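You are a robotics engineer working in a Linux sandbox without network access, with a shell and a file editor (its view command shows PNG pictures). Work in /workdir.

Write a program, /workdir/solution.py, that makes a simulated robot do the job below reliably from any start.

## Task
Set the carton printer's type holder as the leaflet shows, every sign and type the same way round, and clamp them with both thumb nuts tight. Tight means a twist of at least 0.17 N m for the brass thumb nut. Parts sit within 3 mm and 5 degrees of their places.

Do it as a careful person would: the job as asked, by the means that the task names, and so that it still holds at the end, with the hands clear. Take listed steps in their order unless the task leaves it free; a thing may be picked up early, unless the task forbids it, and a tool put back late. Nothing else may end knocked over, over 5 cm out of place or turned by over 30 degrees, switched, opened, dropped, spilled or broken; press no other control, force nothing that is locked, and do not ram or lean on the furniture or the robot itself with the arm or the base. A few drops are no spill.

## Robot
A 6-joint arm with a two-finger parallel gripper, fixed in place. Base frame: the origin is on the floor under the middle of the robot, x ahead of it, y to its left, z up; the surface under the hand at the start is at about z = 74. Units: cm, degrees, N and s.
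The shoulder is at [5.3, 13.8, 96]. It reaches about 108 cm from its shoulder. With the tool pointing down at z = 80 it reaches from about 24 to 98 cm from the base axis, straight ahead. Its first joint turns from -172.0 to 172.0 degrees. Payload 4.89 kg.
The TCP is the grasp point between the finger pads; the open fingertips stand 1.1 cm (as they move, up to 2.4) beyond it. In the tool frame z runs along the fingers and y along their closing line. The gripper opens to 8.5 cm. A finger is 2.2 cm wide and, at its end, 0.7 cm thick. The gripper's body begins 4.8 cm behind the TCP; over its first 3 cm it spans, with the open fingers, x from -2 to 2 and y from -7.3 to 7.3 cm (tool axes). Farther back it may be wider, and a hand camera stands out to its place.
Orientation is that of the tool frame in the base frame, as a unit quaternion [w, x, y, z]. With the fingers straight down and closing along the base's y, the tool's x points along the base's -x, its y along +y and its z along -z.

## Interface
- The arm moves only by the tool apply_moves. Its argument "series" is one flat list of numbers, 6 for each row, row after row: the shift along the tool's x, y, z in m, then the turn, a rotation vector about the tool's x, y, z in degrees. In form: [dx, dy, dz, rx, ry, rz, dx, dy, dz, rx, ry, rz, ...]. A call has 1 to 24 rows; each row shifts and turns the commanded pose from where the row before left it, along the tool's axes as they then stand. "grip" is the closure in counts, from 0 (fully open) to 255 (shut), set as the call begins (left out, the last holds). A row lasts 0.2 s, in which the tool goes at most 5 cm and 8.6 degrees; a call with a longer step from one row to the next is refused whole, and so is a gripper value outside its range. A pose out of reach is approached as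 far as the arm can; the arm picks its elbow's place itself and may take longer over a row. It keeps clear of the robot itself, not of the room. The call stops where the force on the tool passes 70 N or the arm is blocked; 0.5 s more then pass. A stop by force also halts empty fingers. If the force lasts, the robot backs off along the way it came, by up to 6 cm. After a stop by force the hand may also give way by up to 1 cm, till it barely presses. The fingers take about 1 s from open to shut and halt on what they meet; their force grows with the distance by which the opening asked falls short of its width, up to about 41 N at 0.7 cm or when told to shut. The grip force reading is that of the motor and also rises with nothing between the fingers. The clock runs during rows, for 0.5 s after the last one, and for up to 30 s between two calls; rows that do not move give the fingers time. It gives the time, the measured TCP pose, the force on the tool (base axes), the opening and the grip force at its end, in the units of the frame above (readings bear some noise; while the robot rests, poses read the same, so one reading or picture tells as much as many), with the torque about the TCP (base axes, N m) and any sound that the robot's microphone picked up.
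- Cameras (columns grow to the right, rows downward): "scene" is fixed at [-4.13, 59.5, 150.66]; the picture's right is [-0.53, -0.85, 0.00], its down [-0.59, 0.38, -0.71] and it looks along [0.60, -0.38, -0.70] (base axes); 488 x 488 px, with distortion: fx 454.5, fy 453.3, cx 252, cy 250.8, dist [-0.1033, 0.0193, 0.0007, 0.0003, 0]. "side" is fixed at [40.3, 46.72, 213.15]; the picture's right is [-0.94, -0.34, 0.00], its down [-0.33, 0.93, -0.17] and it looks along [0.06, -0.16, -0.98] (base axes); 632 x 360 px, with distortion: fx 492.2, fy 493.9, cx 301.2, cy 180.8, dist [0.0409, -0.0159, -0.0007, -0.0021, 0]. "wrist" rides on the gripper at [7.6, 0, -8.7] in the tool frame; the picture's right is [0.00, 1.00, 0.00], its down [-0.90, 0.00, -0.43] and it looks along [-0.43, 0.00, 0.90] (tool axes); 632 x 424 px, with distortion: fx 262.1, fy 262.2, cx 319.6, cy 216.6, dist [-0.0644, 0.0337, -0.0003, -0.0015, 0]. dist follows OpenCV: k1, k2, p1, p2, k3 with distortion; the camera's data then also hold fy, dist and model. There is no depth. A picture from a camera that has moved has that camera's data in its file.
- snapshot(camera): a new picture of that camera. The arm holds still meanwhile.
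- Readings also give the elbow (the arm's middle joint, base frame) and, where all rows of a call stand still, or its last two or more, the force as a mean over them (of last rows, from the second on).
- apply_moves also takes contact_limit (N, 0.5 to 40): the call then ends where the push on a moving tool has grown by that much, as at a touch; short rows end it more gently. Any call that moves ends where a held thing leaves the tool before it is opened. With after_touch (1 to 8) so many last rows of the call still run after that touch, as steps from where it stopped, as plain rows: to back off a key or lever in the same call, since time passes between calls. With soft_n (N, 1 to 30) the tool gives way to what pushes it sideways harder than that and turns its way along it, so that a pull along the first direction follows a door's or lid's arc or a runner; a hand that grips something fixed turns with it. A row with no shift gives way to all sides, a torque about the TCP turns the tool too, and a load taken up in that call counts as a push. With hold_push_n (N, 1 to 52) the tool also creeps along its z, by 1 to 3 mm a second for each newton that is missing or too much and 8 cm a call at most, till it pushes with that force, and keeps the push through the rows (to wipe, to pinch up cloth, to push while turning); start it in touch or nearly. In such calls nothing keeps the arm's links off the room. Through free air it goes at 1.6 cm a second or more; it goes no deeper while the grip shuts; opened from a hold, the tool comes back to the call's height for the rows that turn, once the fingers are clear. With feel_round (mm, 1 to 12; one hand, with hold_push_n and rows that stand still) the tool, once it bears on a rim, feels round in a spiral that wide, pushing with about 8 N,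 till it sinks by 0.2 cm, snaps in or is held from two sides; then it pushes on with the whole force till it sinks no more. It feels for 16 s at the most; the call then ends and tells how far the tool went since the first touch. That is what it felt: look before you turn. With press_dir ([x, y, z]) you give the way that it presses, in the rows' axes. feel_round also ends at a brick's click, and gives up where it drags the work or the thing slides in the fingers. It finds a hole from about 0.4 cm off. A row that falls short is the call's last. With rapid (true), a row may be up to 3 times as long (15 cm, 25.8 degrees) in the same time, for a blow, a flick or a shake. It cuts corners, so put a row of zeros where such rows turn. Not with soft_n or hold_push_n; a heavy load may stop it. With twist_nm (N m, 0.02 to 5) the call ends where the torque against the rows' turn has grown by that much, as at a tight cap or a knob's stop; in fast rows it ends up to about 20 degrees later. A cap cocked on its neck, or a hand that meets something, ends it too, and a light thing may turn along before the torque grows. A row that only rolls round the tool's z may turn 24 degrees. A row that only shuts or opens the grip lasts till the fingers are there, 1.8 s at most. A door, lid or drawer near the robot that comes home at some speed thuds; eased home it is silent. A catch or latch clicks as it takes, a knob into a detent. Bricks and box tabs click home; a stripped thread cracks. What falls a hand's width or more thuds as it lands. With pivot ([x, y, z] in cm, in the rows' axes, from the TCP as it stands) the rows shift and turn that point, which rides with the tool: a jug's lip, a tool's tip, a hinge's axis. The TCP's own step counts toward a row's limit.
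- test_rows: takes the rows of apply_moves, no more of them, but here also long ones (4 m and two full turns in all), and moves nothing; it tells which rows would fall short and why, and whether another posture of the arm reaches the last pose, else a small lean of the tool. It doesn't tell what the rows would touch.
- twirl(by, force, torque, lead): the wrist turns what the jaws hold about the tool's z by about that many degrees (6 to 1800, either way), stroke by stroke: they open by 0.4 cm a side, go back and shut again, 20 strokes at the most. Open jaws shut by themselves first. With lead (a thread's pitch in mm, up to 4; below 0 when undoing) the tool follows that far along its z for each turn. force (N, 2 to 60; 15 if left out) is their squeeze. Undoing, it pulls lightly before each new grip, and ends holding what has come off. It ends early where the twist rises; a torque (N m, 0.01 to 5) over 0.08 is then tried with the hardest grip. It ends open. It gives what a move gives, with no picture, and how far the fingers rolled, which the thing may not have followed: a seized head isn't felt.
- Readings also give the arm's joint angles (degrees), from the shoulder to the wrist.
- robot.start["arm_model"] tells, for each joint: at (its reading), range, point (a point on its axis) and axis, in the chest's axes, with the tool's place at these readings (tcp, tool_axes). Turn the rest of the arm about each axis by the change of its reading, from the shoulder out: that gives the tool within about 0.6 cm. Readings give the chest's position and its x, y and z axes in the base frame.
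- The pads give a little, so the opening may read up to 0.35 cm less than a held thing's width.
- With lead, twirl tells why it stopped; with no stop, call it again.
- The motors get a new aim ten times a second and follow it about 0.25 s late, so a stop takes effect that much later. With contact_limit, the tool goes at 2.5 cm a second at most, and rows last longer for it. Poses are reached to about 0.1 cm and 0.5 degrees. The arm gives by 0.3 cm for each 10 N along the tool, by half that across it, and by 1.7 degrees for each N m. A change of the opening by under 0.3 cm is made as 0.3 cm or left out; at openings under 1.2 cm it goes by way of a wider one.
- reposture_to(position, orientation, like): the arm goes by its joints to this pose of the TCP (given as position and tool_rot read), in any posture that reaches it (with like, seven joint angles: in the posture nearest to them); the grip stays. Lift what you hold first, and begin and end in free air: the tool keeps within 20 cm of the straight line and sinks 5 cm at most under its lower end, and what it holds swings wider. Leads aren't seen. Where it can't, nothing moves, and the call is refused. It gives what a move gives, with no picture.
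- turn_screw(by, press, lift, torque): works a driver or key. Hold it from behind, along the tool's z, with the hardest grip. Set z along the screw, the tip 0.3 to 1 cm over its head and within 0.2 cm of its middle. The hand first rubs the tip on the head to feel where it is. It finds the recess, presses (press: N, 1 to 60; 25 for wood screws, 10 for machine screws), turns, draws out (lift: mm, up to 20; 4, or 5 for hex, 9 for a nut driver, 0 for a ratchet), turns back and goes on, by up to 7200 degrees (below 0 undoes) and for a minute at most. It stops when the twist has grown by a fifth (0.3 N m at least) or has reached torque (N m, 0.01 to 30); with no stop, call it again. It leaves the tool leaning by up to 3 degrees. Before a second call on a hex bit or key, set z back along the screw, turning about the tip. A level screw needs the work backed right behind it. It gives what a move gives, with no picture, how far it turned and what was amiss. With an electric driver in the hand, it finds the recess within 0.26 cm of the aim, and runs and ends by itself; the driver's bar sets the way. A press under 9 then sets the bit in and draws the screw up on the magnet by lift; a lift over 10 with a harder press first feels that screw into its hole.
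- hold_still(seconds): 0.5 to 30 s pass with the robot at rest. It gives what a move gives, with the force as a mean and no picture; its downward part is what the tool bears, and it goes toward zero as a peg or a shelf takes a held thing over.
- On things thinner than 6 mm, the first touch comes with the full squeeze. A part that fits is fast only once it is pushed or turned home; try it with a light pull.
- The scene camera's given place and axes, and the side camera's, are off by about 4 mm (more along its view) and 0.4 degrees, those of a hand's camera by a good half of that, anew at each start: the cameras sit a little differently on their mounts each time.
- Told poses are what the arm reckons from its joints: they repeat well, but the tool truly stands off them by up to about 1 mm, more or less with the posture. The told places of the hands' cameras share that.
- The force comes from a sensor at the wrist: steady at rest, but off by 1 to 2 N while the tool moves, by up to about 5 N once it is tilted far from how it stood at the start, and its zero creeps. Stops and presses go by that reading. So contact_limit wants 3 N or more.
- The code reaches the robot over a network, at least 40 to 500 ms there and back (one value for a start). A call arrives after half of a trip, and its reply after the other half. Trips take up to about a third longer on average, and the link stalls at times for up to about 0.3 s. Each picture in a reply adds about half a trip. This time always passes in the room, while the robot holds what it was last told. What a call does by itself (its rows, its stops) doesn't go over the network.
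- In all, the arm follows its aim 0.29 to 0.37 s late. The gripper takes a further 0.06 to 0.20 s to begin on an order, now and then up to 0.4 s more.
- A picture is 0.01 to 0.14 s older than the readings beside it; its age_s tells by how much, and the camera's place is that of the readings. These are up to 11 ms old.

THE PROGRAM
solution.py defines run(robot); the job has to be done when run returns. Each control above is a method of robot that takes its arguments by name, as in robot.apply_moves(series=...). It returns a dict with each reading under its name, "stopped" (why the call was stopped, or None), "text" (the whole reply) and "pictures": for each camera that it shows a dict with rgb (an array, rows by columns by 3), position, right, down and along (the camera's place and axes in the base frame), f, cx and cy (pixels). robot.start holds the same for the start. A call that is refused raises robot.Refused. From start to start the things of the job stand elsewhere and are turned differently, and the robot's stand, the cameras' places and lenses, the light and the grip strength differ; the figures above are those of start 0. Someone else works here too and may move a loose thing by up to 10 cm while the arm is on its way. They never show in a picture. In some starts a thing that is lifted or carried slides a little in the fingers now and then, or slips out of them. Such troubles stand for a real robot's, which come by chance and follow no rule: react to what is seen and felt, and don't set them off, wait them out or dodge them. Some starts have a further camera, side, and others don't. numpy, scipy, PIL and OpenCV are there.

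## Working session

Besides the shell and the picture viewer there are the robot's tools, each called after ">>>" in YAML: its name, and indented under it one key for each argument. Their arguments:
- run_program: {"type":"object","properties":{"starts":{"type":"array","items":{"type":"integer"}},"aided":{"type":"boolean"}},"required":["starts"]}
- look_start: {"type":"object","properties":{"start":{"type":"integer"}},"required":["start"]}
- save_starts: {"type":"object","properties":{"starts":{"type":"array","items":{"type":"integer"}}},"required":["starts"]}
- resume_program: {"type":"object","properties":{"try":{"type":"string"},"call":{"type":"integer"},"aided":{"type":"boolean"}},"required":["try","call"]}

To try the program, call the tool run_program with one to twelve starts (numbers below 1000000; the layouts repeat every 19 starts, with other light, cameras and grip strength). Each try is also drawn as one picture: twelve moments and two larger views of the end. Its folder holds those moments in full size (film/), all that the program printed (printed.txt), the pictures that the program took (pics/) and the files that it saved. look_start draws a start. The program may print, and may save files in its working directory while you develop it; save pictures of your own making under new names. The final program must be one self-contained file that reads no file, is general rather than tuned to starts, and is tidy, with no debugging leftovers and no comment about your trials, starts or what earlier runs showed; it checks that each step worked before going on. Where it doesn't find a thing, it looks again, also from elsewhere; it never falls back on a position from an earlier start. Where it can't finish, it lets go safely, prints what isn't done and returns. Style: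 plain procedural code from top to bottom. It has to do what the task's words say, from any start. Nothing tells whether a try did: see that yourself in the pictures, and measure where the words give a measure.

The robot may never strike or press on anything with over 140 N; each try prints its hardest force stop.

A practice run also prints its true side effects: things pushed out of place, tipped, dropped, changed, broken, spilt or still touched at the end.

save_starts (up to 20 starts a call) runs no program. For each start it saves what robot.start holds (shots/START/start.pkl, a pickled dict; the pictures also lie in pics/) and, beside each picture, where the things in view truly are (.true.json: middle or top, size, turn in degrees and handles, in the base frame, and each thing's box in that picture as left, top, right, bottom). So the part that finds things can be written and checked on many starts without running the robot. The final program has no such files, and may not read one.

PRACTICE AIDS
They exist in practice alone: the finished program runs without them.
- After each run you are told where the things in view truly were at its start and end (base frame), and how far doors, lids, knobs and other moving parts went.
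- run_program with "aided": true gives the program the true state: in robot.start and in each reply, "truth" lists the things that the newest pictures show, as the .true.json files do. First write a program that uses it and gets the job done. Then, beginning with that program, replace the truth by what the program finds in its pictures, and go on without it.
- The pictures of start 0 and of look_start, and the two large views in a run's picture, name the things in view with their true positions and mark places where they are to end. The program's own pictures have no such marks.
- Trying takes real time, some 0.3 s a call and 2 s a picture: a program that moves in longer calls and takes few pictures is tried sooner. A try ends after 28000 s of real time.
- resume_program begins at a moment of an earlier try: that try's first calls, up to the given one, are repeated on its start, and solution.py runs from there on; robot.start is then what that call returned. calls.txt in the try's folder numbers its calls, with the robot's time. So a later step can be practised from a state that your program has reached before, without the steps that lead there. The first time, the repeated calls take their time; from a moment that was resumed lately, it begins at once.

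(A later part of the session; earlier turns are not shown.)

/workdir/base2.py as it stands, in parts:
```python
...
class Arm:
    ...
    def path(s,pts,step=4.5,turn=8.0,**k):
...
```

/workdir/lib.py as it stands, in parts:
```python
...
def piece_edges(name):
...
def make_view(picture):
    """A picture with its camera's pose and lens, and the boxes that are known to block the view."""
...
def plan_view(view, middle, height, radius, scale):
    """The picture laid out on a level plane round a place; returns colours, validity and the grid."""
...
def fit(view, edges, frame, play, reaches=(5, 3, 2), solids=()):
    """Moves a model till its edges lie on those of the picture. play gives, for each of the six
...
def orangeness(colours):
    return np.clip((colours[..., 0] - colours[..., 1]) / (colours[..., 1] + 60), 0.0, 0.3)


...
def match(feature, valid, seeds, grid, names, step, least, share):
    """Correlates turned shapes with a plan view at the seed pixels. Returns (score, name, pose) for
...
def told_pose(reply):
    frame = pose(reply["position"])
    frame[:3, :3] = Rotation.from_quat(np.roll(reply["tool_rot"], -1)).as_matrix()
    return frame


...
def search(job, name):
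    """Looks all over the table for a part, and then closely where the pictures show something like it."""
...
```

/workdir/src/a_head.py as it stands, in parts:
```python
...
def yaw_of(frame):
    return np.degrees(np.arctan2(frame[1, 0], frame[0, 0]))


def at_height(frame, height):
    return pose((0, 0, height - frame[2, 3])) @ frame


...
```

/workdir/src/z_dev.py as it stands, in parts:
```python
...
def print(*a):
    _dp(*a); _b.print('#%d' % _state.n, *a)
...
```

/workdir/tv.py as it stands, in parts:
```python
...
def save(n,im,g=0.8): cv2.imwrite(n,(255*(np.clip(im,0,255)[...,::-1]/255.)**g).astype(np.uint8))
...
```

>>> run_program:
  starts: [100,101,102,103,104,105]

```text
start 100: the program ran to its end; ended at 1005 s after 347 calls; force stops 0; side effects: none; picture: runs/027_start100/film.png
truly, at the start (base frame, cm): type holder middle [66.2, 22.8, 76.0], turned -53.0 degrees; arrows block middle [46.3, 35.1, 75.5], turned -73.0 degrees; glass block middle [41.1, 27.0, 75.5], turned 16.0 degrees; umbrella block middle [50.3, 46.7, 75.5], turned 180.0 degrees; letter ar type middle [85.8, 6.2, 75.5], turned 102.0 degrees; figure four type middle [77.8, -7.1, 75.5], turned 24.0 degrees; figure seven type middle [73.7, -1.2, 75.5], turned 55.0 degrees; letter ef type middle [54.7, -1.2, 75.5], turned 35.0 degrees; figure two type middle [75.9, -16.3, 75.5], turned 63.0 degrees; clamp bar middle [59.1, 12.7, 74.9], turned -43.0 degrees; brass thumb nut middle [46.2, 12.9, 74.7], turned -17.0 degrees; brass thumb nut middle [32.5, 23.4, 74.7], turned -113.0 degrees; leaflet middle [81.6, 42.2, 87.3], turned -45.0 degrees
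truly, at the end (base frame, cm): type holder middle [66.1, 22.8, 76.0], turned -53.0 degrees; arrows block middle [71.9, 20.4, 76.6], turned -53.0 degrees; glass block middle [68.7, 24.8, 76.6], turned -53.0 degrees; umbrella block middle [65.4, 28.9, 76.6], turned -53.0 degrees; letter ar type middle [67.2, 15.5, 76.6], turned -53.0 degrees; figure four type middle [65.2, 18.1, 76.6], turned -53.0 degrees; figure seven type middle [63.3, 20.6, 76.6], turned -53.0 degrees; letter ef type middle [61.3, 23.1, 76.6], turned -53.0 degrees; figure two type middle [59.4, 25.7, 76.6], turned -53.0 degrees; clamp bar middle [65.8, 22.5, 76.9], turned -53.0 degrees; brass thumb nut middle [58.8, 31.8, 77.4], turned 140.0 degrees; brass thumb nut middle [72.8, 13.3, 77.4], turned 42.0 degrees; leaflet middle [81.6, 42.2, 87.3], turned -45.0 degrees; letter tee type middle [70.0, -7.8, 75.5], turned -45.0 degrees
the fingers did not close on glass as they should
one nut withstands 0.30 N m
other nut withstands 0.29 N m
The holder is set and clamped.

start 101: the program ran to its end; ended at 1017 s after 327 calls; force stops 0; side effects: none; picture: runs/027_start101/film.png
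truly, at the start (base frame, cm): type holder middle [57.6, 36.3, 76.0], turned -45.0 degrees; arrows block middle [36.7, 44.0, 75.5], turned 52.0 degrees; glass block middle [45.4, 51.0, 75.5], turned 29.0 degrees; umbrella block middle [36.7, 64.5, 75.5], turned -176.0 degrees; letter ar type middle [80.8, 13.1, 75.5], turned 120.0 degrees; figure four type middle [76.8, 3.8, 75.5], turned 83.0 degrees; figure seven type middle [71.4, 21.6, 75.5], turned 8.0 degrees; letter ef type middle [19.8, 54.4, 75.5], turned -167.0 degrees; figure two type middle [55.5, 16.5, 75.5], turned -63.0 degrees; clamp bar middle [32.1, 36.9, 74.9], turned -43.0 degrees; brass thumb nut middle [33.3, 54.8, 74.7], turned -155.0 degrees; brass thumb nut middle [48.1, 27.7, 74.7], turned -145.0 degrees; leaflet middle [66.1, 54.9, 87.3], turned -48.0 degrees
truly, at the end (base frame, cm): type holder middle [57.6, 36.3, 76.0], turned -45.0 degrees; arrows block middle [63.7, 34.8, 76.6], turned -45.0 degrees; glass block middle [59.8, 38.6, 76.6], turned -45.0 degrees; umbrella block middle [56.0, 42.4, 76.6], turned -45.0 degrees; letter ar type middle [59.6, 29.2, 76.6], turned -45.0 degrees; figure four type middle [57.3, 31.6, 76.6], turned -45.0 degrees; figure seven type middle [55.0, 33.8, 76.6], turned -44.0 degrees; letter ef type middle [52.7, 36.1, 76.6], turned -45.0 degrees; figure two type middle [50.5, 38.2, 76.6], turned -45.0 degrees; clamp bar middle [57.2, 36.1, 76.9], turned -45.0 degrees; brass thumb nut middle [65.5, 27.9, 77.4], turned 166.0 degrees; brass thumb nut middle [49.1, 44.3, 77.4], turned 173.0 degrees; leaflet middle [66.1, 54.9, 87.3], turned -48.0 degrees; letter tee type middle [59.4, 9.9, 75.5], turned -45.0 degrees
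arrows lay awkwardly and is taken afresh from a free place
one nut withstands 0.35 N m
other nut withstands 0.42 N m
The holder is set and clamped.

start 102: the program ran to its end; ended at 992 s after 326 calls; force stops 0; side effects: none; picture: runs/027_start102/film.png
truly, at the start (base frame, cm): type holder middle [63.8, 40.3, 76.0], turned -46.0 degrees; arrows block middle [40.2, 63.0, 75.5], turned 66.0 degrees; glass block middle [44.2, 51.1, 75.5], turned 158.0 degrees; umbrella block middle [56.7, 66.4, 75.5], turned 61.0 degrees; letter ar type middle [81.0, 24.0, 75.5], turned -63.0 degrees; figure four type middle [83.4, 8.7, 75.5], turned -7.0 degrees; figure seven type middle [79.5, 31.6, 75.5], turned -32.0 degrees; letter ef type middle [45.6, 42.8, 75.5], turned 123.0 degrees; figure two type middle [97.7, 17.5, 75.5], turned -138.0 degrees; clamp bar middle [59.1, 30.7, 74.9], turned -46.0 degrees; brass thumb nut middle [59.2, 16.8, 74.7], turned 23.0 degrees; brass thumb nut middle [53.4, 24.7, 74.7], turned -172.0 degrees
truly, at the end (base frame, cm): type holder middle [63.8, 40.3, 76.0], turned -46.0 degrees; arrows block middle [69.9, 38.7, 76.6], turned -46.0 degrees; glass block middle [66.1, 42.6, 76.6], turned -46.0 degrees; umbrella block middle [62.3, 46.5, 76.6], turned -46.0 degrees; letter ar type middle [65.7, 33.3, 76.6], turned -46.0 degrees; figure four type middle [63.5, 35.5, 76.6], turned -46.0 degrees; figure seven type middle [61.2, 37.7, 76.6], turned -46.0 degrees; letter ef type middle [59.0, 40.2, 76.6], turned -46.0 degrees; figure two type middle [56.7, 42.4, 76.6], turned -46.0 degrees; clamp bar middle [63.5, 40.1, 76.9], turned -46.0 degrees; brass thumb nut middle [71.6, 31.7, 77.4], turned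 -19.0 degrees; brass thumb nut middle [55.4, 48.4, 77.4], turned 144.0 degrees; leaflet middle [86.8, 57.9, 87.3], turned -56.0 degrees; letter tee type middle [70.0, 13.4, 75.5], turned -45.0 degrees
2 lay awkwardly and is taken afresh from a free place
the fingers did not close on bar as they should
one nut withstands 0.35 N m
other nut withstands 0.36 N m
The holder is set and clamped.

start 103: the program ran to its end; ended at 1042 s after 333 calls; force stops 0; side effects: none; picture: runs/027_start103/film.png
truly, at the start (base frame, cm): type holder middle [65.9, 36.4, 76.0], turned -44.0 degrees; arrows block middle [44.2, 54.3, 75.5], turned 167.0 degrees; glass block middle [55.8, 52.1, 75.5], turned -48.0 degrees; umbrella block middle [38.1, 31.6, 75.5], turned 26.0 degrees; letter ar type middle [76.1, 16.3, 75.5], turned -80.0 degrees; figure four type middle [92.2, 31.5, 75.5], turned -40.0 degrees; figure seven type middle [80.0, 24.5, 75.5], turned 14.0 degrees; letter ef type middle [50.5, 20.1, 75.5], turned -105.0 degrees; figure two type middle [43.5, 25.0, 75.5], turned 153.0 degrees; clamp bar middle [52.3, 31.6, 74.9], turned -52.0 degrees; brass thumb nut middle [29.9, 40.1, 74.7], turned -114.0 degrees; brass thumb nut middle [68.3, 16.9, 74.7], turned -22.0 degrees
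truly, at the end (base frame, cm): type holder middle [65.9, 36.4, 76.0], turned -44.0 degrees; arrows block middle [72.1, 35.0, 76.6], turned -44.0 degrees; glass block middle [68.1, 38.8, 76.6], turned -43.0 degrees; umbrella block middle [64.2, 42.4, 76.6], turned -44.0 degrees; letter ar type middle [68.1, 29.4, 76.6], turned -44.0 degrees; figure four type middle [65.7, 31.6, 76.6], turned -44.0 degrees; figure seven type middle [63.4, 33.8, 76.6], turned -44.0 degrees; letter ef type middle [61.1, 36.1, 76.6], turned -44.0 degrees; figure two type middle [58.8, 38.2, 76.6], turned -44.0 degrees; clamp bar middle [65.6, 36.1, 76.9], turned -44.0 degrees; brass thumb nut middle [74.0, 28.1, 77.4], turned -150.0 degrees; brass thumb nut middle [57.2, 44.1, 77.4], turned -58.0 degrees; leaflet middle [75.9, 57.9, 87.3], turned -50.0 degrees; letter tee type middle [66.5, 9.9, 75.5], turned -45.0 degrees
4 lay awkwardly and is taken afresh from a free place
one nut withstands 0.26 N m
other nut withstands 0.33 N m
The holder is set and clamped.

start 104: the program ran to its end; ended at 1020 s after 307 calls; force stops 0; side effects: none; picture: runs/027_start104/film.png
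truly, at the start (base frame, cm): type holder middle [60.4, 38.8, 76.0], turned -47.0 degrees; arrows block middle [24.8, 55.6, 75.5], turned -82.0 degrees; glass block middle [25.5, 37.8, 75.5], turned -153.0 degrees; umbrella block middle [45.5, 64.7, 75.5], turned 84.0 degrees; letter ar type middle [67.4, 20.2, 75.5], turned -65.0 degrees; figure four type middle [87.5, 19.0, 75.5], turned 11.0 degrees; figure seven type middle [78.2, 6.5, 75.5], turned 160.0 degrees; letter ef type middle [36.4, 27.7, 75.5], turned 158.0 degrees; figure two type middle [79.0, 27.1, 75.5], turned -45.0 degrees; clamp bar middle [41.6, 34.0, 74.9], turned -41.0 degrees; brass thumb nut middle [50.1, 57.6, 74.7], turned -7.0 degrees; brass thumb nut middle [41.7, 22.0, 74.7], turned -124.0 degrees; letter tee type middle [59.4, 9.9, 75.5], turned -45.0 degrees
truly, at the end (base frame, cm): type holder middle [60.4, 38.8, 76.0], turned -47.0 degrees; arrows block middle [66.5, 37.1, 76.6], turned -47.0 degrees; glass block middle [62.8, 41.0, 76.6], turned -47.0 degrees; umbrella block middle [59.1, 45.0, 76.6], turned -47.0 degrees; letter ar type middle [62.2, 31.7, 76.6], turned -47.0 degrees; figure four type middle [59.9, 34.0, 76.6], turned -47.0 degrees; figure seven type middle [57.7, 36.4, 76.6], turned -47.0 degrees; letter ef type middle [55.6, 38.6, 76.6], turned -47.0 degrees; figure two type middle [53.4, 40.9, 76.6], turned -47.0 degrees; clamp bar middle [60.1, 38.5, 76.9], turned -47.0 degrees; brass thumb nut middle [52.2, 47.0, 77.4], turned 131.0 degrees; brass thumb nut middle [68.0, 30.1, 77.4], turned 13.0 degrees; leaflet middle [75.5, 55.4, 87.3], turned -42.0 degrees; letter tee type middle [59.4, 9.9, 75.5], turned -45.0 degrees
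one nut withstands 0.33 N m
other nut withstands 0.34 N m
The holder is set and clamped.

start 105: the program ran to its end; ended at 1194 s after 374 calls; force stops 0; side effects: none; picture: runs/027_start105/film.png
truly, at the start (base frame, cm): type holder middle [53.5, 30.6, 76.0], turned -42.0 degrees; arrows block middle [45.0, 49.0, 75.5], turned 48.0 degrees; glass block middle [26.5, 44.7, 75.5], turned -172.0 degrees; umbrella block middle [28.9, 21.0, 75.5], turned -54.0 degrees; letter ar type middle [71.8, 5.7, 75.5], turned 149.0 degrees; figure four type middle [82.3, -3.6, 75.5], turned -159.0 degrees; figure seven type middle [62.8, 4.8, 75.5], turned 26.0 degrees; letter ef type middle [31.2, 35.9, 75.5], turned 112.0 degrees; figure two type middle [87.6, 16.9, 75.5], turned -121.0 degrees; clamp bar middle [46.7, 14.4, 74.9], turned 112.0 degrees; brass thumb nut middle [38.9, 6.2, 74.7], turned -83.0 degrees; brass thumb nut middle [65.0, 10.5, 74.7], turned -113.0 degrees; letter tee type middle [55.9, -0.7, 75.5], turned -45.0 degrees
truly, at the end (base frame, cm): type holder middle [53.5, 30.6, 76.0], turned -43.0 degrees; arrows block middle [59.6, 29.3, 76.6], turned -43.0 degrees; glass block middle [55.6, 32.9, 76.6], turned -43.0 degrees; umbrella block middle [51.7, 36.5, 76.6], turned -42.0 degrees; letter ar type middle [55.7, 23.7, 76.6], turned -42.0 degrees; figure four type middle [53.5, 25.8, 76.6], turned -43.0 degrees; figure seven type middle [51.0, 27.9, 76.6], turned -43.0 degrees; letter ef type middle [48.7, 30.1, 76.6], turned -43.0 degrees; figure two type middle [46.3, 32.4, 76.6], turned -43.0 degrees; clamp bar middle [53.2, 30.3, 76.9], turned 137.0 degrees; brass thumb nut middle [61.7, 22.5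, 77.4], turned -115.0 degrees; brass thumb nut middle [44.7, 38.1, 77.4], turned -153.0 degrees; leaflet middle [71.9, 44.4, 87.3], turned -41.0 degrees; letter tee type middle [55.9, -0.7, 75.5], turned -45.0 degrees
R slipped out of the fingers
bar is not where it was
one nut withstands 0.25 N m
other nut withstands 0.26 N m
The holder is set and clamped.
```

View /workdir/runs/027_start105/film.png

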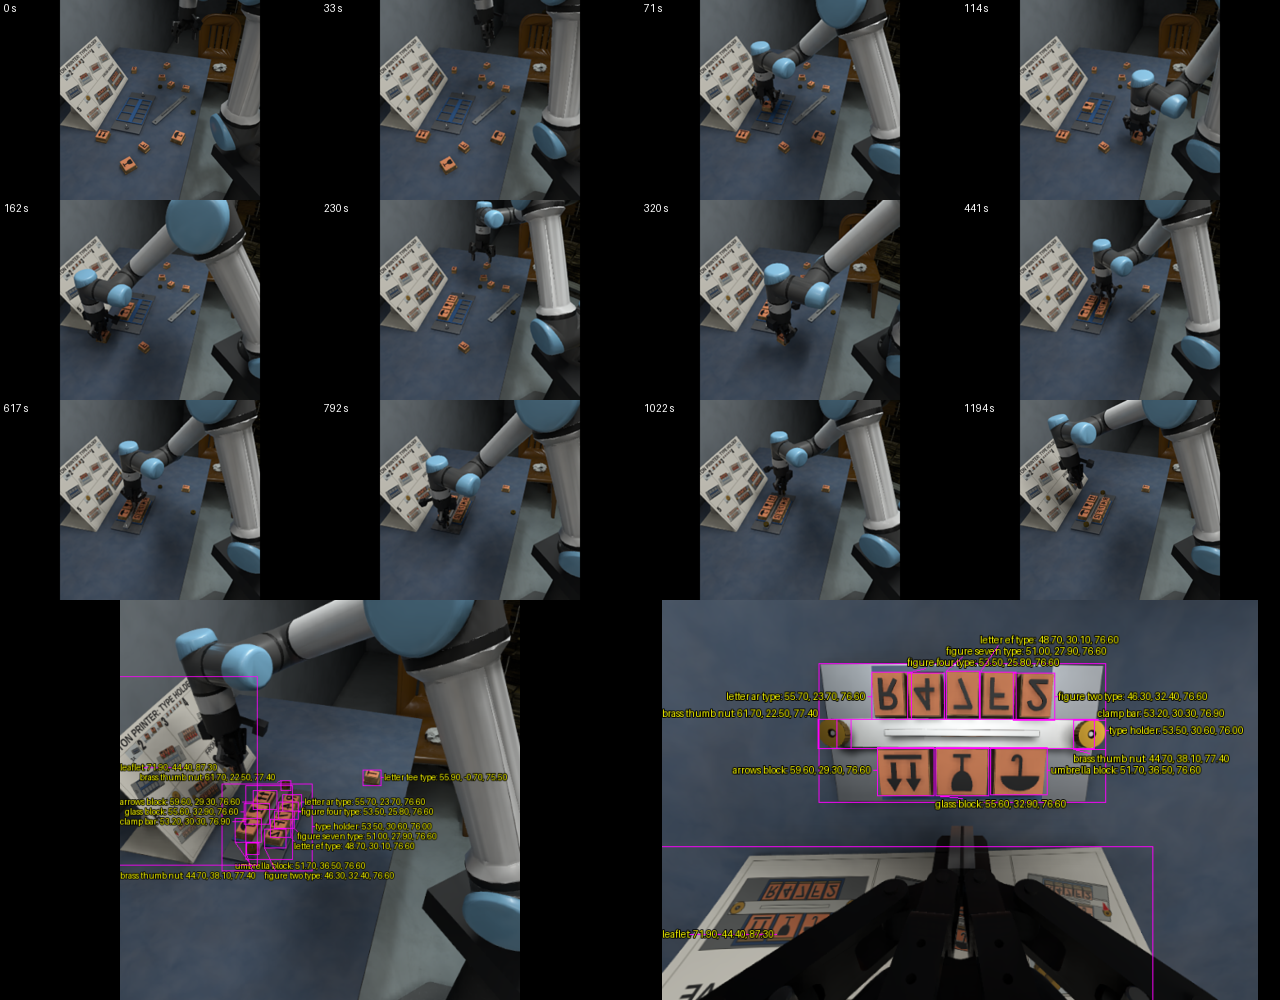

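```bash
cd /workdir; ls runs/027_start105 runs/027_start105/pics | head -20; grep -n "" runs/027_start105/calls.txt | sed -n '1,5p'; wc -l runs/027_start105/calls.txt
```

```text
runs/027_start105:
calls.txt
film
film.png
pics
printed.txt
solution.py

runs/027_start105/pics:
000_scene.json
000_scene.png
000_side.json
000_side.png
000_wrist.json
000_wrist.png
001_scene.json
001_scene.png
005_wrist.json
005_wrist.png
008_wrist.json
1:1 0.3 s snapshot
2:2 2.5 s apply_moves
3:3 5.7 s apply_moves
4:4 6.2 s snapshot
5:5 11.7 s apply_moves
374 runs/027_start105/calls.txt
```

>>> run_program:
  starts: [106,107,108,109,110,111]

```text
start 106: the program ran to its end; ended at 918 s after 321 calls; force stops 0; side effects: none; picture: runs/028_start106/film.png
truly, at the start (base frame, cm): type holder middle [65.2, 38.3, 76.0], turned -42.0 degrees; arrows block middle [45.9, 68.9, 75.5], turned -79.0 degrees; glass block middle [52.9, 61.2, 75.5], turned 93.0 degrees; umbrella block middle [33.4, 60.6, 75.5], turned -122.0 degrees; letter ar type middle [90.1, 18.7, 75.5], turned -79.0 degrees; figure four type middle [80.1, 19.7, 75.5], turned 1.0 degrees; figure seven type middle [84.3, 9.4, 75.5], turned 2.0 degrees; letter ef type middle [33.5, 47.6, 75.5], turned -107.0 degrees; figure two type middle [56.6, 30.9, 75.5], turned 37.0 degrees; clamp bar middle [47.9, 25.9, 74.9], turned 160.0 degrees; brass thumb nut middle [38.3, 54.8, 74.7], turned 26.0 degrees; brass thumb nut middle [48.1, 51.5, 74.7], turned 85.0 degrees; letter tee type middle [66.5, 9.9, 75.5], turned -45.0 degrees
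truly, at the end (base frame, cm): type holder middle [65.1, 38.3, 76.0], turned -42.0 degrees; arrows block middle [71.3, 37.1, 76.6], turned -42.0 degrees; glass block middle [67.3, 40.7, 76.6], turned -42.0 degrees; umbrella block middle [63.3, 44.3, 76.6], turned -42.0 degrees; letter ar type middle [67.6, 31.3, 76.6], turned -41.0 degrees; figure four type middle [65.2, 33.5, 76.6], turned -42.0 degrees; figure seven type middle [62.8, 35.6, 76.6], turned -41.0 degrees; letter ef type middle [60.4, 37.7, 76.6], turned -42.0 degrees; figure two type middle [58.0, 39.9, 76.6], turned -42.0 degrees; clamp bar middle [64.9, 38.0, 76.9], turned 139.0 degrees; brass thumb nut middle [56.2, 45.7, 77.4], turned -43.0 degrees; brass thumb nut middle [73.5, 30.3, 77.4], turned 118.0 degrees; leaflet middle [85.8, 52.3, 87.3], turned -54.0 degrees; letter tee type middle [66.5, 9.9, 75.5], turned -45.0 degrees
other nut slipped out of the fingers
one nut slipped out of the fingers
one nut withstands 0.39 N m
other nut withstands 0.41 N m
The holder is set and clamped.

start 107: the program ran to its end; ended at 917 s after 324 calls; force stops 0; side effects: none; picture: runs/028_start107/film.png
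truly, at the start (base frame, cm): type holder middle [60.2, 38.0, 76.0], turned -48.0 degrees; arrows block middle [51.7, 68.5, 75.5], turned -150.0 degrees; glass block middle [36.9, 33.0, 75.5], turned -160.0 degrees; umbrella block middle [49.8, 58.5, 75.5], turned -47.0 degrees; letter ar type middle [95.2, 14.9, 75.5], turned -118.0 degrees; figure four type middle [71.9, 4.4, 75.5], turned 99.0 degrees; figure seven type middle [74.5, 21.5, 75.5], turned 94.0 degrees; letter ef type middle [38.1, 23.8, 75.5], turned 132.0 degrees; figure two type middle [81.3, 13.0, 75.5], turned 168.0 degrees; clamp bar middle [56.1, 23.3, 74.9], turned -38.0 degrees; brass thumb nut middle [53.9, 15.2, 74.7], turned 27.0 degrees; brass thumb nut middle [43.9, 46.9, 74.7], turned 100.0 degrees
truly, at the end (base frame, cm): type holder middle [60.2, 38.0, 76.0], turned -48.0 degrees; arrows block middle [66.3, 36.2, 76.6], turned -47.0 degrees; glass block middle [62.5, 40.2, 76.6], turned -48.0 degrees; umbrella block middle [58.9, 44.2, 76.6], turned -48.0 degrees; letter ar type middle [61.9, 30.9, 76.6], turned -48.0 degrees; figure four type middle [59.7, 33.2, 76.6], turned -48.0 degrees; figure seven type middle [57.5, 35.6, 76.6], turned -48.0 degrees; letter ef type middle [55.4, 37.9, 76.6], turned -48.0 degrees; figure two type middle [53.2, 40.3, 76.6], turned -48.0 degrees; clamp bar middle [60.0, 37.7, 76.9], turned -48.0 degrees; brass thumb nut middle [67.7, 29.2, 77.4], turned -12.0 degrees; brass thumb nut middle [52.1, 46.3, 77.4], turned -124.0 degrees; leaflet middle [82.2, 50.1, 87.3], turned -48.0 degrees; letter tee type middle [62.9, 6.4, 75.5], turned -45.0 degrees
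umbrella slipped out of the fingers
one nut withstands 0.33 N m
other nut withstands 0.34 N m
The holder is set and clamped.

start 108: the program ran to its end; ended at 904 s after 316 calls; force stops 0; side effects: none; picture: runs/028_start108/film.png
truly, at the start (base frame, cm): type holder middle [74.4, 38.8, 76.0], turned -42.0 degrees; arrows block middle [55.9, 49.5, 75.5], turned 101.0 degrees; glass block middle [43.1, 48.9, 75.5], turned -155.0 degrees; umbrella block middle [60.0, 58.6, 75.5], turned -110.0 degrees; letter ar type middle [66.1, 20.9, 75.5], turned 114.0 degrees; figure four type middle [87.7, -2.1, 75.5], turned -171.0 degrees; figure seven type middle [89.2, 28.3, 75.5], turned -148.0 degrees; letter ef type middle [43.1, 34.7, 75.5], turned 58.0 degrees; figure two type middle [85.6, 18.2, 75.5], turned -128.0 degrees; clamp bar middle [67.6, 29.9, 74.9], turned -46.0 degrees; brass thumb nut middle [67.1, 10.9, 74.7], turned 100.0 degrees; brass thumb nut middle [55.6, 22.6, 74.7], turned 41.0 degrees; letter tee type middle [73.5, 9.9, 75.5], turned -45.0 degrees
truly, at the end (base frame, cm): type holder middle [74.4, 38.8, 76.0], turned -42.0 degrees; arrows block middle [80.6, 37.5, 76.6], turned -43.0 degrees; glass block middle [76.6, 41.2, 76.6], turned -42.0 degrees; umbrella block middle [72.6, 44.8, 76.6], turned -42.0 degrees; letter ar type middle [76.7, 31.9, 76.6], turned -42.0 degrees; figure four type middle [74.3, 34.0, 76.6], turned -42.0 degrees; figure seven type middle [72.0, 36.1, 76.6], turned -43.0 degrees; letter ef type middle [69.6, 38.3, 76.6], turned -42.0 degrees; figure two type middle [67.3, 40.5, 76.6], turned -42.0 degrees; clamp bar middle [74.1, 38.5, 76.9], turned -42.0 degrees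; brass thumb nut middle [82.7, 30.7, 77.4], turned 62.0 degrees; brass thumb nut middle [65.6, 46.3, 77.4], turned -2.0 degrees; leaflet middle [88.5, 54.6, 87.3], turned -44.0 degrees; letter tee type middle [73.5, 9.9, 75.5], turned -45.0 degrees
F slipped out of the fingers
other nut withstands 0.34 N m
one nut withstands 0.39 N m
The holder is set and clamped.

start 109: the program ran to its end; ended at 901 s after 292 calls; force stops 0; side effects: none; picture: runs/028_start109/film.png
truly, at the start (base frame, cm): type holder middle [63.5, 31.7, 76.0], turned -51.0 degrees; arrows block middle [28.8, 34.9, 75.5], turned 26.0 degrees; glass block middle [39.7, 48.4, 75.5], turned -4.0 degrees; umbrella block middle [44.6, 60.3, 75.5], turned 132.0 degrees; letter ar type middle [92.4, 17.6, 75.5], turned -99.0 degrees; figure four type middle [82.6, 22.4, 75.5], turned -59.0 degrees; figure seven type middle [43.3, 19.9, 75.5], turned 165.0 degrees; letter ef type middle [34.6, 28.9, 75.5], turned -42.0 degrees; figure two type middle [55.2, 6.4, 75.5], turned -36.0 degrees; clamp bar middle [52.6, 24.2, 74.9], turned -37.0 degrees; brass thumb nut middle [53.6, 49.7, 74.7], turned 131.0 degrees; brass thumb nut middle [41.3, 39.6, 74.7], turned 105.0 degrees
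truly, at the end (base frame, cm): type holder middle [63.5, 31.7, 76.0], turned -51.0 degrees; arrows block middle [69.4, 29.6, 76.6], turned -51.0 degrees; glass block middle [66.0, 33.8, 76.6], turned -51.0 degrees; umbrella block middle [62.6, 38.0, 76.6], turned -51.0 degrees; letter ar type middle [64.7, 24.5, 76.6], turned -51.0 degrees; figure four type middle [62.7, 27.0, 76.6], turned -51.0 degrees; figure seven type middle [60.7, 29.4, 76.6], turned -51.0 degrees; letter ef type middle [58.6, 31.9, 76.6], turned -51.0 degrees; figure two type middle [56.7, 34.5, 76.6], turned -51.0 degrees; clamp bar middle [63.2, 31.5, 76.9], turned -51.0 degrees; brass thumb nut middle [55.9, 40.5, 77.4], turned -72.0 degrees; brass thumb nut middle [70.5, 22.5, 77.4], turned 82.0 degrees; leaflet middle [77.2, 54.5, 87.3], turned -34.0 degrees; letter tee type middle [62.9, 6.4, 75.5], turned -45.0 degrees
one nut withstands 0.33 N m
other nut withstands 0.32 N m
The holder is set and clamped.

start 110: the program ran to its end; ended at 994 s after 348 calls; force stops 0; side effects: none; picture: runs/028_start110/film.png
truly, at the start (base frame, cm): type holder middle [67.8, 36.4, 76.0], turned -44.0 degrees; arrows block middle [39.6, 42.0, 75.5], turned -66.0 degrees; glass block middle [56.7, 55.6, 75.5], turned -131.0 degrees; umbrella block middle [51.8, 75.3, 75.5], turned -10.0 degrees; letter ar type middle [92.3, 30.3, 75.5], turned -32.0 degrees; figure four type middle [59.9, 15.2, 75.5], turned 158.0 degrees; figure seven type middle [65.6, 19.7, 75.5], turned -1.0 degrees; letter ef type middle [42.7, 52.8, 75.5], turned 135.0 degrees; figure two type middle [85.6, 2.5, 75.5], turned -122.0 degrees; clamp bar middle [48.3, 27.2, 74.9], turned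 107.0 degrees; brass thumb nut middle [45.4, 45.6, 74.7], turned -55.0 degrees; brass thumb nut middle [33.9, 34.7, 74.7], turned -13.0 degrees; letter tee type middle [66.5, 9.9, 75.5], turned -45.0 degrees
truly, at the end (base frame, cm): type holder middle [67.8, 36.4, 76.0], turned -43.0 degrees; arrows block middle [73.9, 35.0, 76.6], turned -43.0 degrees; glass block middle [70.0, 38.7, 76.6], turned -43.0 degrees; umbrella block middle [66.1, 42.4, 76.6], turned -43.0 degrees; letter ar type middle [70.0, 29.4, 76.6], turned -43.0 degrees; figure four type middle [67.7, 31.6, 76.6], turned -43.0 degrees; figure seven type middle [65.4, 33.8, 76.6], turned -44.0 degrees; letter ef type middle [63.1, 36.0, 76.6], turned -44.0 degrees; figure two type middle [60.8, 38.2, 76.6], turned -44.0 degrees; clamp bar middle [67.6, 36.1, 76.9], turned 136.0 degrees; brass thumb nut middle [59.1, 44.1, 77.4], turned -95.0 degrees; brass thumb nut middle [76.0, 28.1, 77.4], turned -51.0 degrees; leaflet middle [81.5, 57.9, 87.3], turned -55.0 degrees; letter tee type middle [66.5, 9.9, 75.5], turned -45.0 degrees
R lay awkwardly and is taken afresh from a free place
one nut withstands 0.35 N m
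other nut withstands 0.30 N m
The holder is set and clamped.

start 111: the program ran to its end; ended at 1188 s after 334 calls; force stops 0; side effects: none; picture: runs/028_start111/film.png
truly, at the start (base frame, cm): type holder middle [53.0, 24.1, 76.0], turned -49.0 degrees; arrows block middle [24.3, 25.1, 75.5], turned -39.0 degrees; glass block middle [32.5, 30.4, 75.5], turned -12.0 degrees; umbrella block middle [37.9, 54.6, 75.5], turned -162.0 degrees; letter ar type middle [66.0, 5.7, 75.5], turned -120.0 degrees; figure four type middle [72.8, 9.8, 75.5], turned -120.0 degrees; figure seven type middle [77.3, 0.7, 75.5], turned -16.0 degrees; letter ef type middle [31.6, 18.5, 75.5], turned 37.0 degrees; figure two type middle [42.0, 5.3, 75.5], turned 167.0 degrees; clamp bar middle [49.0, 9.1, 74.9], turned -39.0 degrees; brass thumb nut middle [35.7, 37.3, 74.7], turned -134.0 degrees; brass thumb nut middle [67.6, 29.7, 74.7], turned -156.0 degrees; letter tee type middle [59.4, -4.2, 75.5], turned -45.0 degrees
truly, at the end (base frame, cm): type holder middle [53.0, 24.1, 76.0], turned -49.0 degrees; arrows block middle [24.3, 25.1, 75.5], turned -39.0 degrees; glass block middle [32.5, 30.4, 75.5], turned -12.0 degrees; umbrella block middle [37.3, 46.4, 75.5], turned -48.0 degrees; letter ar type middle [66.0, 5.7, 75.5], turned -120.0 degrees; figure four type middle [72.8, 9.8, 75.5], turned -120.0 degrees; figure seven type middle [77.3, 0.7, 75.5], turned -16.0 degrees; letter ef type middle [31.6, 18.5, 75.5], turned 37.0 degrees; figure two type middle [42.0, 5.3, 75.5], turned 167.0 degrees; clamp bar middle [49.0, 9.1, 74.9], turned -39.0 degrees; brass thumb nut middle [35.7, 37.3, 74.7], turned -134.0 degrees; brass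 thumb nut middle [67.6, 29.7, 74.7], turned -156.0 degrees; leaflet middle [77.6, 40.9, 87.3], turned -41.0 degrees
Stopping: 16 attempts in a row got no further
Not done: umbrella, glass, arrows, 2, F, 7, 4, R, bar, one nut, other nut
```

```bash
cd /workdir; cat runs/028_start111/printed.txt; sed -n '1,70p' runs/028_start111/calls.txt | tr '\n' ';'; ls runs/028_start111/pics | grep png | tr '\n' ' '
```

```text
Stopping: 16 attempts in a row got no further
Not done: umbrella, glass, arrows, 2, F, 7, 4, R, bar, one nut, other nut
1 0.3 s snapshot;2 2.6 s apply_moves;3 6.6 s apply_moves;4 7.1 s snapshot;5 12.5 s apply_moves;6 12.9 s snapshot;7 17.2 s apply_moves;8 17.7 s snapshot;9 21.9 s apply_moves;10 22.3 s snapshot;11 27.1 s apply_moves;12 27.6 s snapshot;13 34.0 s apply_moves;14 34.5 s snapshot;15 41.9 s apply_moves;16 42.3 s snapshot;17 48.8 s apply_moves;18 49.2 s snapshot;19 55.6 s apply_moves;20 56.1 s snapshot;21 64.3 s apply_moves;22 64.8 s snapshot;23 73.6 s apply_moves;24 74.0 s snapshot;25 81.9 s apply_moves;26 82.3 s snapshot;27 89.5 s apply_moves;28 90.0 s snapshot;29 93.8 s apply_moves;30 99.0 s apply_moves;31 99.5 s snapshot;32 103.5 s apply_moves;33 104.0 s snapshot;34 108.0 s apply_moves;35 108.4 s snapshot;36 112.4 s apply_moves;37 112.9 s snapshot;38 132.3 s apply_moves;39 134.2 s apply_moves;40 137.4 s apply_moves;41 140.0 s apply_moves;42 142.0 s apply_moves;43 150.8 s apply_moves;44 155.8 s apply_moves;45 157.6 s apply_moves;46 159.5 s apply_moves;47 161.2 s apply_moves;48 162.9 s apply_moves;49 165.7 s apply_moves;50 166.1 s snapshot;51 170.1 s apply_moves;52 170.6 s snapshot;53 174.6 s apply_moves;54 175.0 s snapshot;55 179.1 s apply_moves;56 179.5 s snapshot;57 196.9 s apply_moves;58 199.7 s apply_moves;59 202.9 s apply_moves;60 205.5 s apply_moves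;61 207.4 s apply_moves;62 219.1 s apply_moves;63 224.1 s apply_moves;64 225.8 s apply_moves;65 227.7 s apply_moves;66 229.4 s apply_moves;67 231.2 s apply_moves;68 233.9 s apply_moves;69 234.3 s snapshot;70 238.3 s apply_moves;000_scene.png 000_side.png 000_wrist.png 001_scene.png 005_wrist.png 008_wrist.png 010_wrist.png 013_wrist.png 016_wrist.png 019_wrist.png 022_wrist.png 025_wrist.png 028_wrist.png 031_wrist.png 034_wrist.png 037_wrist.png 040_wrist.png 044_wrist.png 046_wrist.png 049_wrist.png 051_wrist.png 068_wrist.png 071_wrist.png 073_wrist.png 075_wrist.png 093_wrist.png 095_wrist.png 097_wrist.png 100_wrist.png 115_wrist.png 118_wrist.png 120_wrist.png 122_wrist.png 138_wrist.png 141_wrist.png 143_wrist.png 145_wrist.png 160_wrist.png 162_wrist.png 164_wrist.png 167_wrist.png 182_wrist.png 184_wrist.png 186_wrist.png 188_wrist.png 203_wrist.png 205_wrist.png 207_wrist.png 209_wrist.png 225_wrist.png 227_wrist.png 229_wrist.png 231_wrist.png 246_wrist.png 248_wrist.png 250_wrist.png 252_wrist.png 266_wrist.png 268_wrist.png 271_wrist.png 273_wrist.png 287_wrist.png 289_wrist.png 291_wrist.png 293_wrist.png 307_wrist.png 309_wrist.png 311_wrist.png 313_wrist.png 327_wrist.png 329_wrist.png 331_wrist.png 334_wrist.png 348_wrist.png 350_wrist.png 352_wrist.png 354_wrist.png 368_wrist.png 370_wrist.png 372_wrist.png 374_wrist.png 
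```

View /workdir/runs/028_start111/film.png

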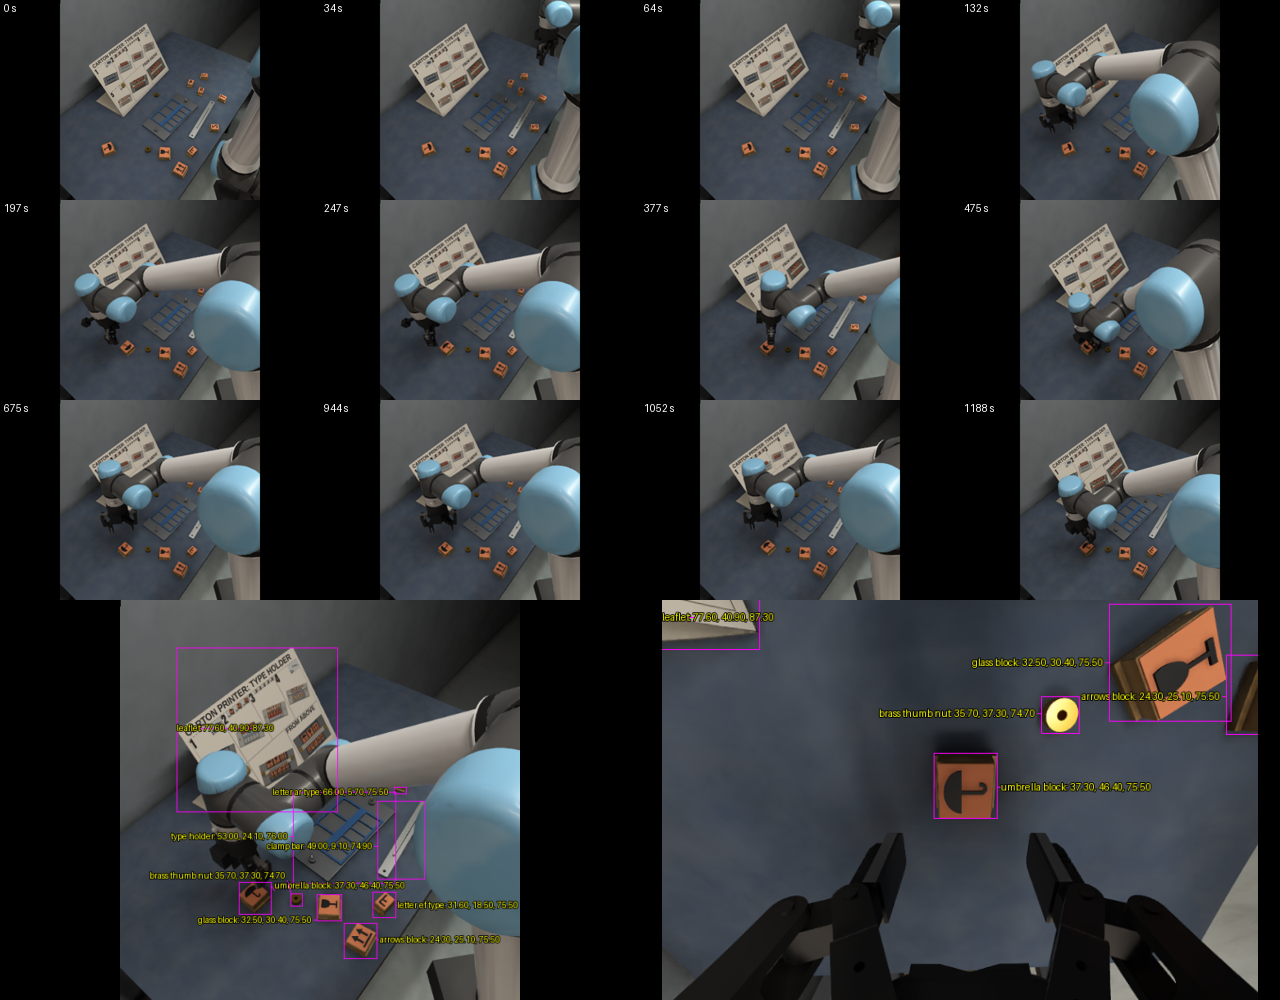

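```bash
cd /workdir && export OMP_NUM_THREADS=1 && cat runs/028_start111/pics/044_wrist.json | head -c 900; cat > u1.py <<'E'
import json,sys,numpy as np,cv2,lib as S
from PIL import Image
np.set_printoptions(suppress=True,precision=2,linewidth=200)
def load(run,n):
    p=json.load(open(f'runs/{run}/pics/{n}_wrist.json')); p['rgb']=np.array(Image.open(f'runs/{run}/pics/{n}_wrist.png').convert('RGB')); return S.make_view(p)
if __name__=='__main__':
  ims=[]
  for n,c in [(n,(37.9,54.6)) for n in '025 028 044 046 049 051'.split()]+[(n,(37.3,46.4)) for n in '368 370 372 374'.split()]:
    v=load('028_start111',n); base=74
    colours,valid,grid=S.plan_view(v,c,base+2.85,8,4.0); f=S.orangeness(colours)
    seeds=cv2.blur((f>0.07).astype(np.float32),(11,11))>0.45
    m=S.match(f,valid,seeds,grid,['block','type'],10,0.3,0.8)
    print(n,v.frame[:3,3],'seeds',seeds.sum(),[(round(float(s),2),k,fr[:2,3]) for s,k,fr in m[:2]])
    for _,_,rough in m[:1]:
        co,seen,close=S.plan_view(v,rough[:2,3],base+2.92,3.6,10.0); near=np.linalg.norm(close[...,:2]-rough[:2,3],axis=-1)<0.55
        for s,k,fr in S.match(np.log(co[...,0]+30),seen,near,close,S.PIECES,4,0.3,0.9)[:1]:
            fr,sh=S.fit(v,S.piece_edges(k),S.at_height(fr,base),(0.3,0.3,0,0,0,4),(3,2)); print('    ',k,'%.2f share %.2f'%(s,sh),fr[:2,3],S.yaw_of(fr))
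    ims.append(np.uint8(np.clip(S.plan_view(v,c,base+2.85,5,20.0)[0],0,255)))
  Image.fromarray(np.vstack([np.hstack(ims[:5]),np.hstack(ims[5:])])).save('u1.png')
E
python u1.py
```

```text
{"position": [37.63, 66.31, 95.03], "right": [0.9993, 0.0396, 0.0047], "down": [0.0305, -0.8346, 0.55], "along": [0.0256, -0.5494, -0.8352], "f": 262.1, "cx": 319.6, "cy": 216.6, "fy": 262.2, "dist": [-0.0644, 0.0337, -0.0003, -0.0015, 0], "model": "radial", "age_s": 0.106}025 [ 41.59  43.24 112.9 ] seeds 474 [(0.7, 'block', array([37.9 , 54.35])), (0.42, 'type', array([39.4, 52.6]))]
     umbrella 0.91 share 1.00 [37.91 54.46] -162.50769628107585
028 [ 70.84  10.33 112.9 ] seeds 0 []
044 [37.63 66.31 95.03] seeds 457 [(0.72, 'block', array([37.65, 56.35])), (0.48, 'type', array([37.15, 54.1 ]))]
     umbrella 0.46 share 0.42 [37.54 56.55] 16.465864567986962
046 [26.42 54.21 94.99] seeds 462 [(0.69, 'type', array([38.15, 55.85])), (0.61, 'type', array([35.9 , 55.35]))]
     F 0.43 share 0.37 [38.26 55.08] -161.90051721563523
049 [38.56 42.92 95.02] seeds 454 [(0.8, 'block', array([37.9 , 54.35])), (0.45, 'type', array([37.65, 51.85]))]
     umbrella 0.95 share 0.99 [37.87 54.38] -162.71732725926822
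051 [49.77 55.1  95.05] seeds 458 [(0.73, 'block', array([38.4 , 54.35])), (0.43, 'type', array([39.9, 56.1]))]
     umbrella 0.95 share 1.00 [38.2 54.5] -162.26587016968142
368 [38.72 57.49 94.98] seeds 547 [(0.67, 'block', array([38.05, 45.9 ])), (0.56, 'type', array([36.3 , 39.65]))]
     umbrella 0.95 share 1.00 [38.02 45.96] -137.86525610605875
370 [26.3  46.68 95.04] seeds 495 [(0.64, 'block', array([37.55, 45.9 ])), (0.47, 'type', array([35.3, 46.4]))]
     umbrella 0.94 share 1.00 [37.68 45.88] -138.03101789909994
372 [37.19 34.26 95.09] seeds 475 [(0.72, 'type', array([37.8 , 46.65])), (0.55, 'type', array([36.05, 45.15]))]
     F 0.42 share 0.48 [37.82 46.42] -137.45666120575555
374 [49.6  45.08 94.99] seeds 476 [(0.73, 'block', array([38.3 , 45.65])), (0.44, 'type', array([40.55, 44.9 ]))]
     umbrella 0.95 share 0.99 [38.13 45.65] -137.90312568348867
```

View /workdir/u1.png

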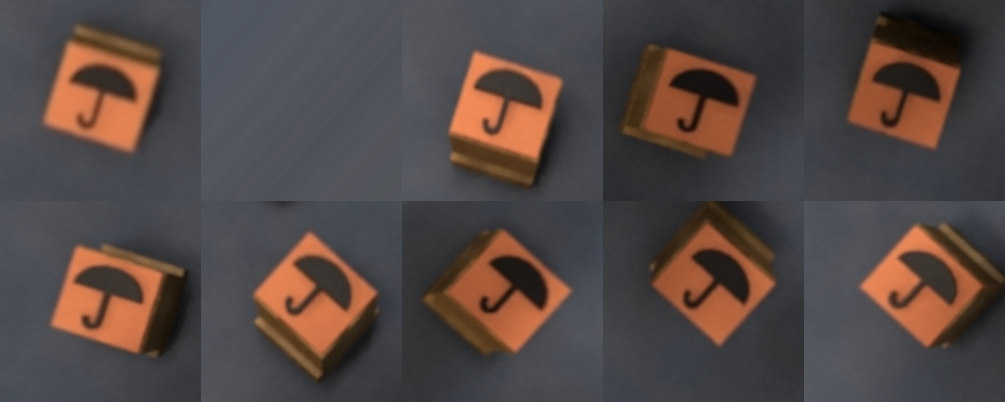

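```bash
cd /workdir && export OMP_NUM_THREADS=1 && ls runs | tr '\n' ' ' | cut -c1-2500; echo; du -sh runs; df -h . | tail -1; free -g | head -2; cat > u2.py <<'E'
import glob,json,numpy as np,re
from PIL import Image
seen={}
for d in sorted(glob.glob('runs/*_start*'))+sorted(glob.glob('shots/*')):
    s=int(re.search(r'(\d+)$',d).group(1)); f=glob.glob(d+'/pics/000_wrist.png')
    if s in seen or not f: continue
    a=np.array(Image.open(f[0]).convert('RGB')).astype(float)[:250].reshape(-1,3); a=a[(a[:,2]>a[:,0])]
    seen[s]=np.median(a,0)
rows=sorted((np.log(c[0]/c[1]),np.log(c[1]/c[2]),c[1],s) for s,c in seen.items())
print(len(rows)); print(' | '.join('%d: %.2f %.2f %.0f'%(s,a,b,g) for a,b,g,s in rows))
E
python u2.py
```

```text
002_start8 003_start0 004_start0 005_start0 006_start0 007_start0 008_start0 009_start0 010_start0 011_start0 013_start0 014_start1 014_start2 014_start3 014_start4 015_start10 015_start5 015_start6 015_start7 015_start8 015_start9 016_start11 016_start12 016_start13 016_start18 016_start7 016_start9 017_start10 017_start14 017_start15 017_start16 017_start17 017_start6 018_start10 018_start14 018_start15 018_start16 018_start17 018_start18 019_start21 019_start24 019_start25 019_start27 019_start29 019_start33 020_start21 020_start33 021_start10 021_start14 021_start15 021_start16 021_start17 021_start25 022_start2 022_start33 022_start40 022_start41 022_start42 022_start43 023_start44 023_start45 023_start46 024_start15 024_start17 024_start47 024_start48 025_start47 026_start47 027_start100 027_start101 027_start102 027_start103 027_start104 027_start105 028_start106 028_start107 028_start108 028_start109 028_start110 028_start111 

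6.9G	runs
/dev/vda        252G  8.7G   73G  11% /
               total        used        free      shared  buff/cache   available
Mem:               3           0           3           0           0           3
59
19: -0.25 -0.20 72 | 5: -0.24 -0.21 74 | 21: -0.24 -0.24 79 | 42: -0.20 -0.23 72 | 10: -0.19 -0.05 98 | 45: -0.19 -0.23 99 | 13: -0.19 -0.18 99 | 47: -0.19 -0.16 94 | 34: -0.18 -0.13 89 | 22: -0.18 -0.18 101 | 28: -0.18 -0.20 72 | 7: -0.18 -0.09 109 | 109: -0.18 -0.19 67 | 103: -0.18 -0.21 74 | 105: -0.17 -0.12 88 | 102: -0.17 -0.19 92 | 48: -0.16 -0.15 79 | 23: -0.16 -0.13 79 | 41: -0.16 -0.11 86 | 100: -0.16 -0.18 80 | 107: -0.16 -0.14 82 | 37: -0.15 -0.16 84 | 16: -0.15 -0.09 85 | 24: -0.15 -0.17 71 | 14: -0.15 -0.21 79 | 1: -0.15 -0.12 79 | 46: -0.15 -0.16 65 | 44: -0.15 -0.08 80 | 36: -0.15 -0.09 88 | 31: -0.15 -0.14 74 | 30: -0.14 -0.17 82 | 20: -0.14 -0.13 75 | 9: -0.14 -0.16 84 | 18: -0.14 -0.10 77 | 4: -0.14 -0.07 79 | 108: -0.13 -0.05 103 | 12: -0.13 -0.17 64 | 6: -0.13 -0.16 64 | 32: -0.13 -0.05 97 | 3: -0.13 -0.09 73 | 33: -0.13 -0.11 75 | 29: -0.13 -0.12 92 | 26: -0.13 -0.09 93 | 106: -0.12 -0.06 96 | 110: -0.12 -0.10 88 | 15: -0.12 -0.14 71 | 40: -0.12 -0.14 92 | 2: -0.12 -0.01 92 | 0: -0.11 -0.10 83 | 25: -0.11 -0.16 65 | 27: -0.11 -0.12 79 | 104: -0.10 -0.13 72 | 43: -0.10 -0.12 83 | 101: -0.10 -0.15 73 | 17: -0.10 -0.12 94 | 11: -0.10 -0.11 85 | 8: -0.10 -0.01 97 | 35: -0.08 -0.11 77 | 111: -0.07 -0.09 93
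```

```bash
cd /workdir && export OMP_NUM_THREADS=1 && cat > u3.py <<'E'
import glob,pickle,numpy as np,lib as S,collections,os,re
rng=np.random.default_rng(0); D=[]; done=set()
for d in sorted(glob.glob('runs/0[12]*_start*'),reverse=True):
    s=int(re.search(r'(\d+)$',d).group(1))
    if not os.path.exists(d+'/log.pkl') or s in done or d[5:8] in ('025','026','020'): continue
    rows=collections.defaultdict(list); tool=None; n=-1
    with open(d+'/log.pkl','rb') as f:
        while True:
            try: k,a,r=pickle.load(f)
            except EOFError: break
            n+=1
            if 'position' in r and 'tool_rot' in r: tool=S.told_pose(r); gap=r['finger_gap']; force=r.get('finger_force',0)
            if k=='snapshot' and 'wrist' in r['pictures'] and r.get('truth') and n>10:
                z=tool[2,3]; kind='high' if z>100 else 'slant' if gap>8 and z>86 else 'hover' if 83.5<z<84.5 and force<5 else None
                if kind: rows[kind].append(dict(run=d[5:],n=n,kind=kind,tool=tool,gap=gap,pic=r['pictures']['wrist'],truth=[{x:t[x] for x in ('name','centre','yaw','tilt')} for t in r['truth'] if 'tilt' in t]))
    if not rows: continue
    done.add(s)
    for kind,c in (('high',2),('slant',3),('hover',3)):
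        D+=[rows[kind][i] for i in rng.permutation(len(rows[kind]))[:c]]
print(len(done),collections.Counter(d['kind'] for d in D)); pickle.dump(D,open('pieces.pkl','wb'))
E
python u3.py; ls -la pieces.pkl
```

```text
34 Counter({'hover': 102, 'high': 68, 'slant': 54})
-rw-r--r-- 1 agent agent 180456609 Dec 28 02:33 pieces.pkl
```

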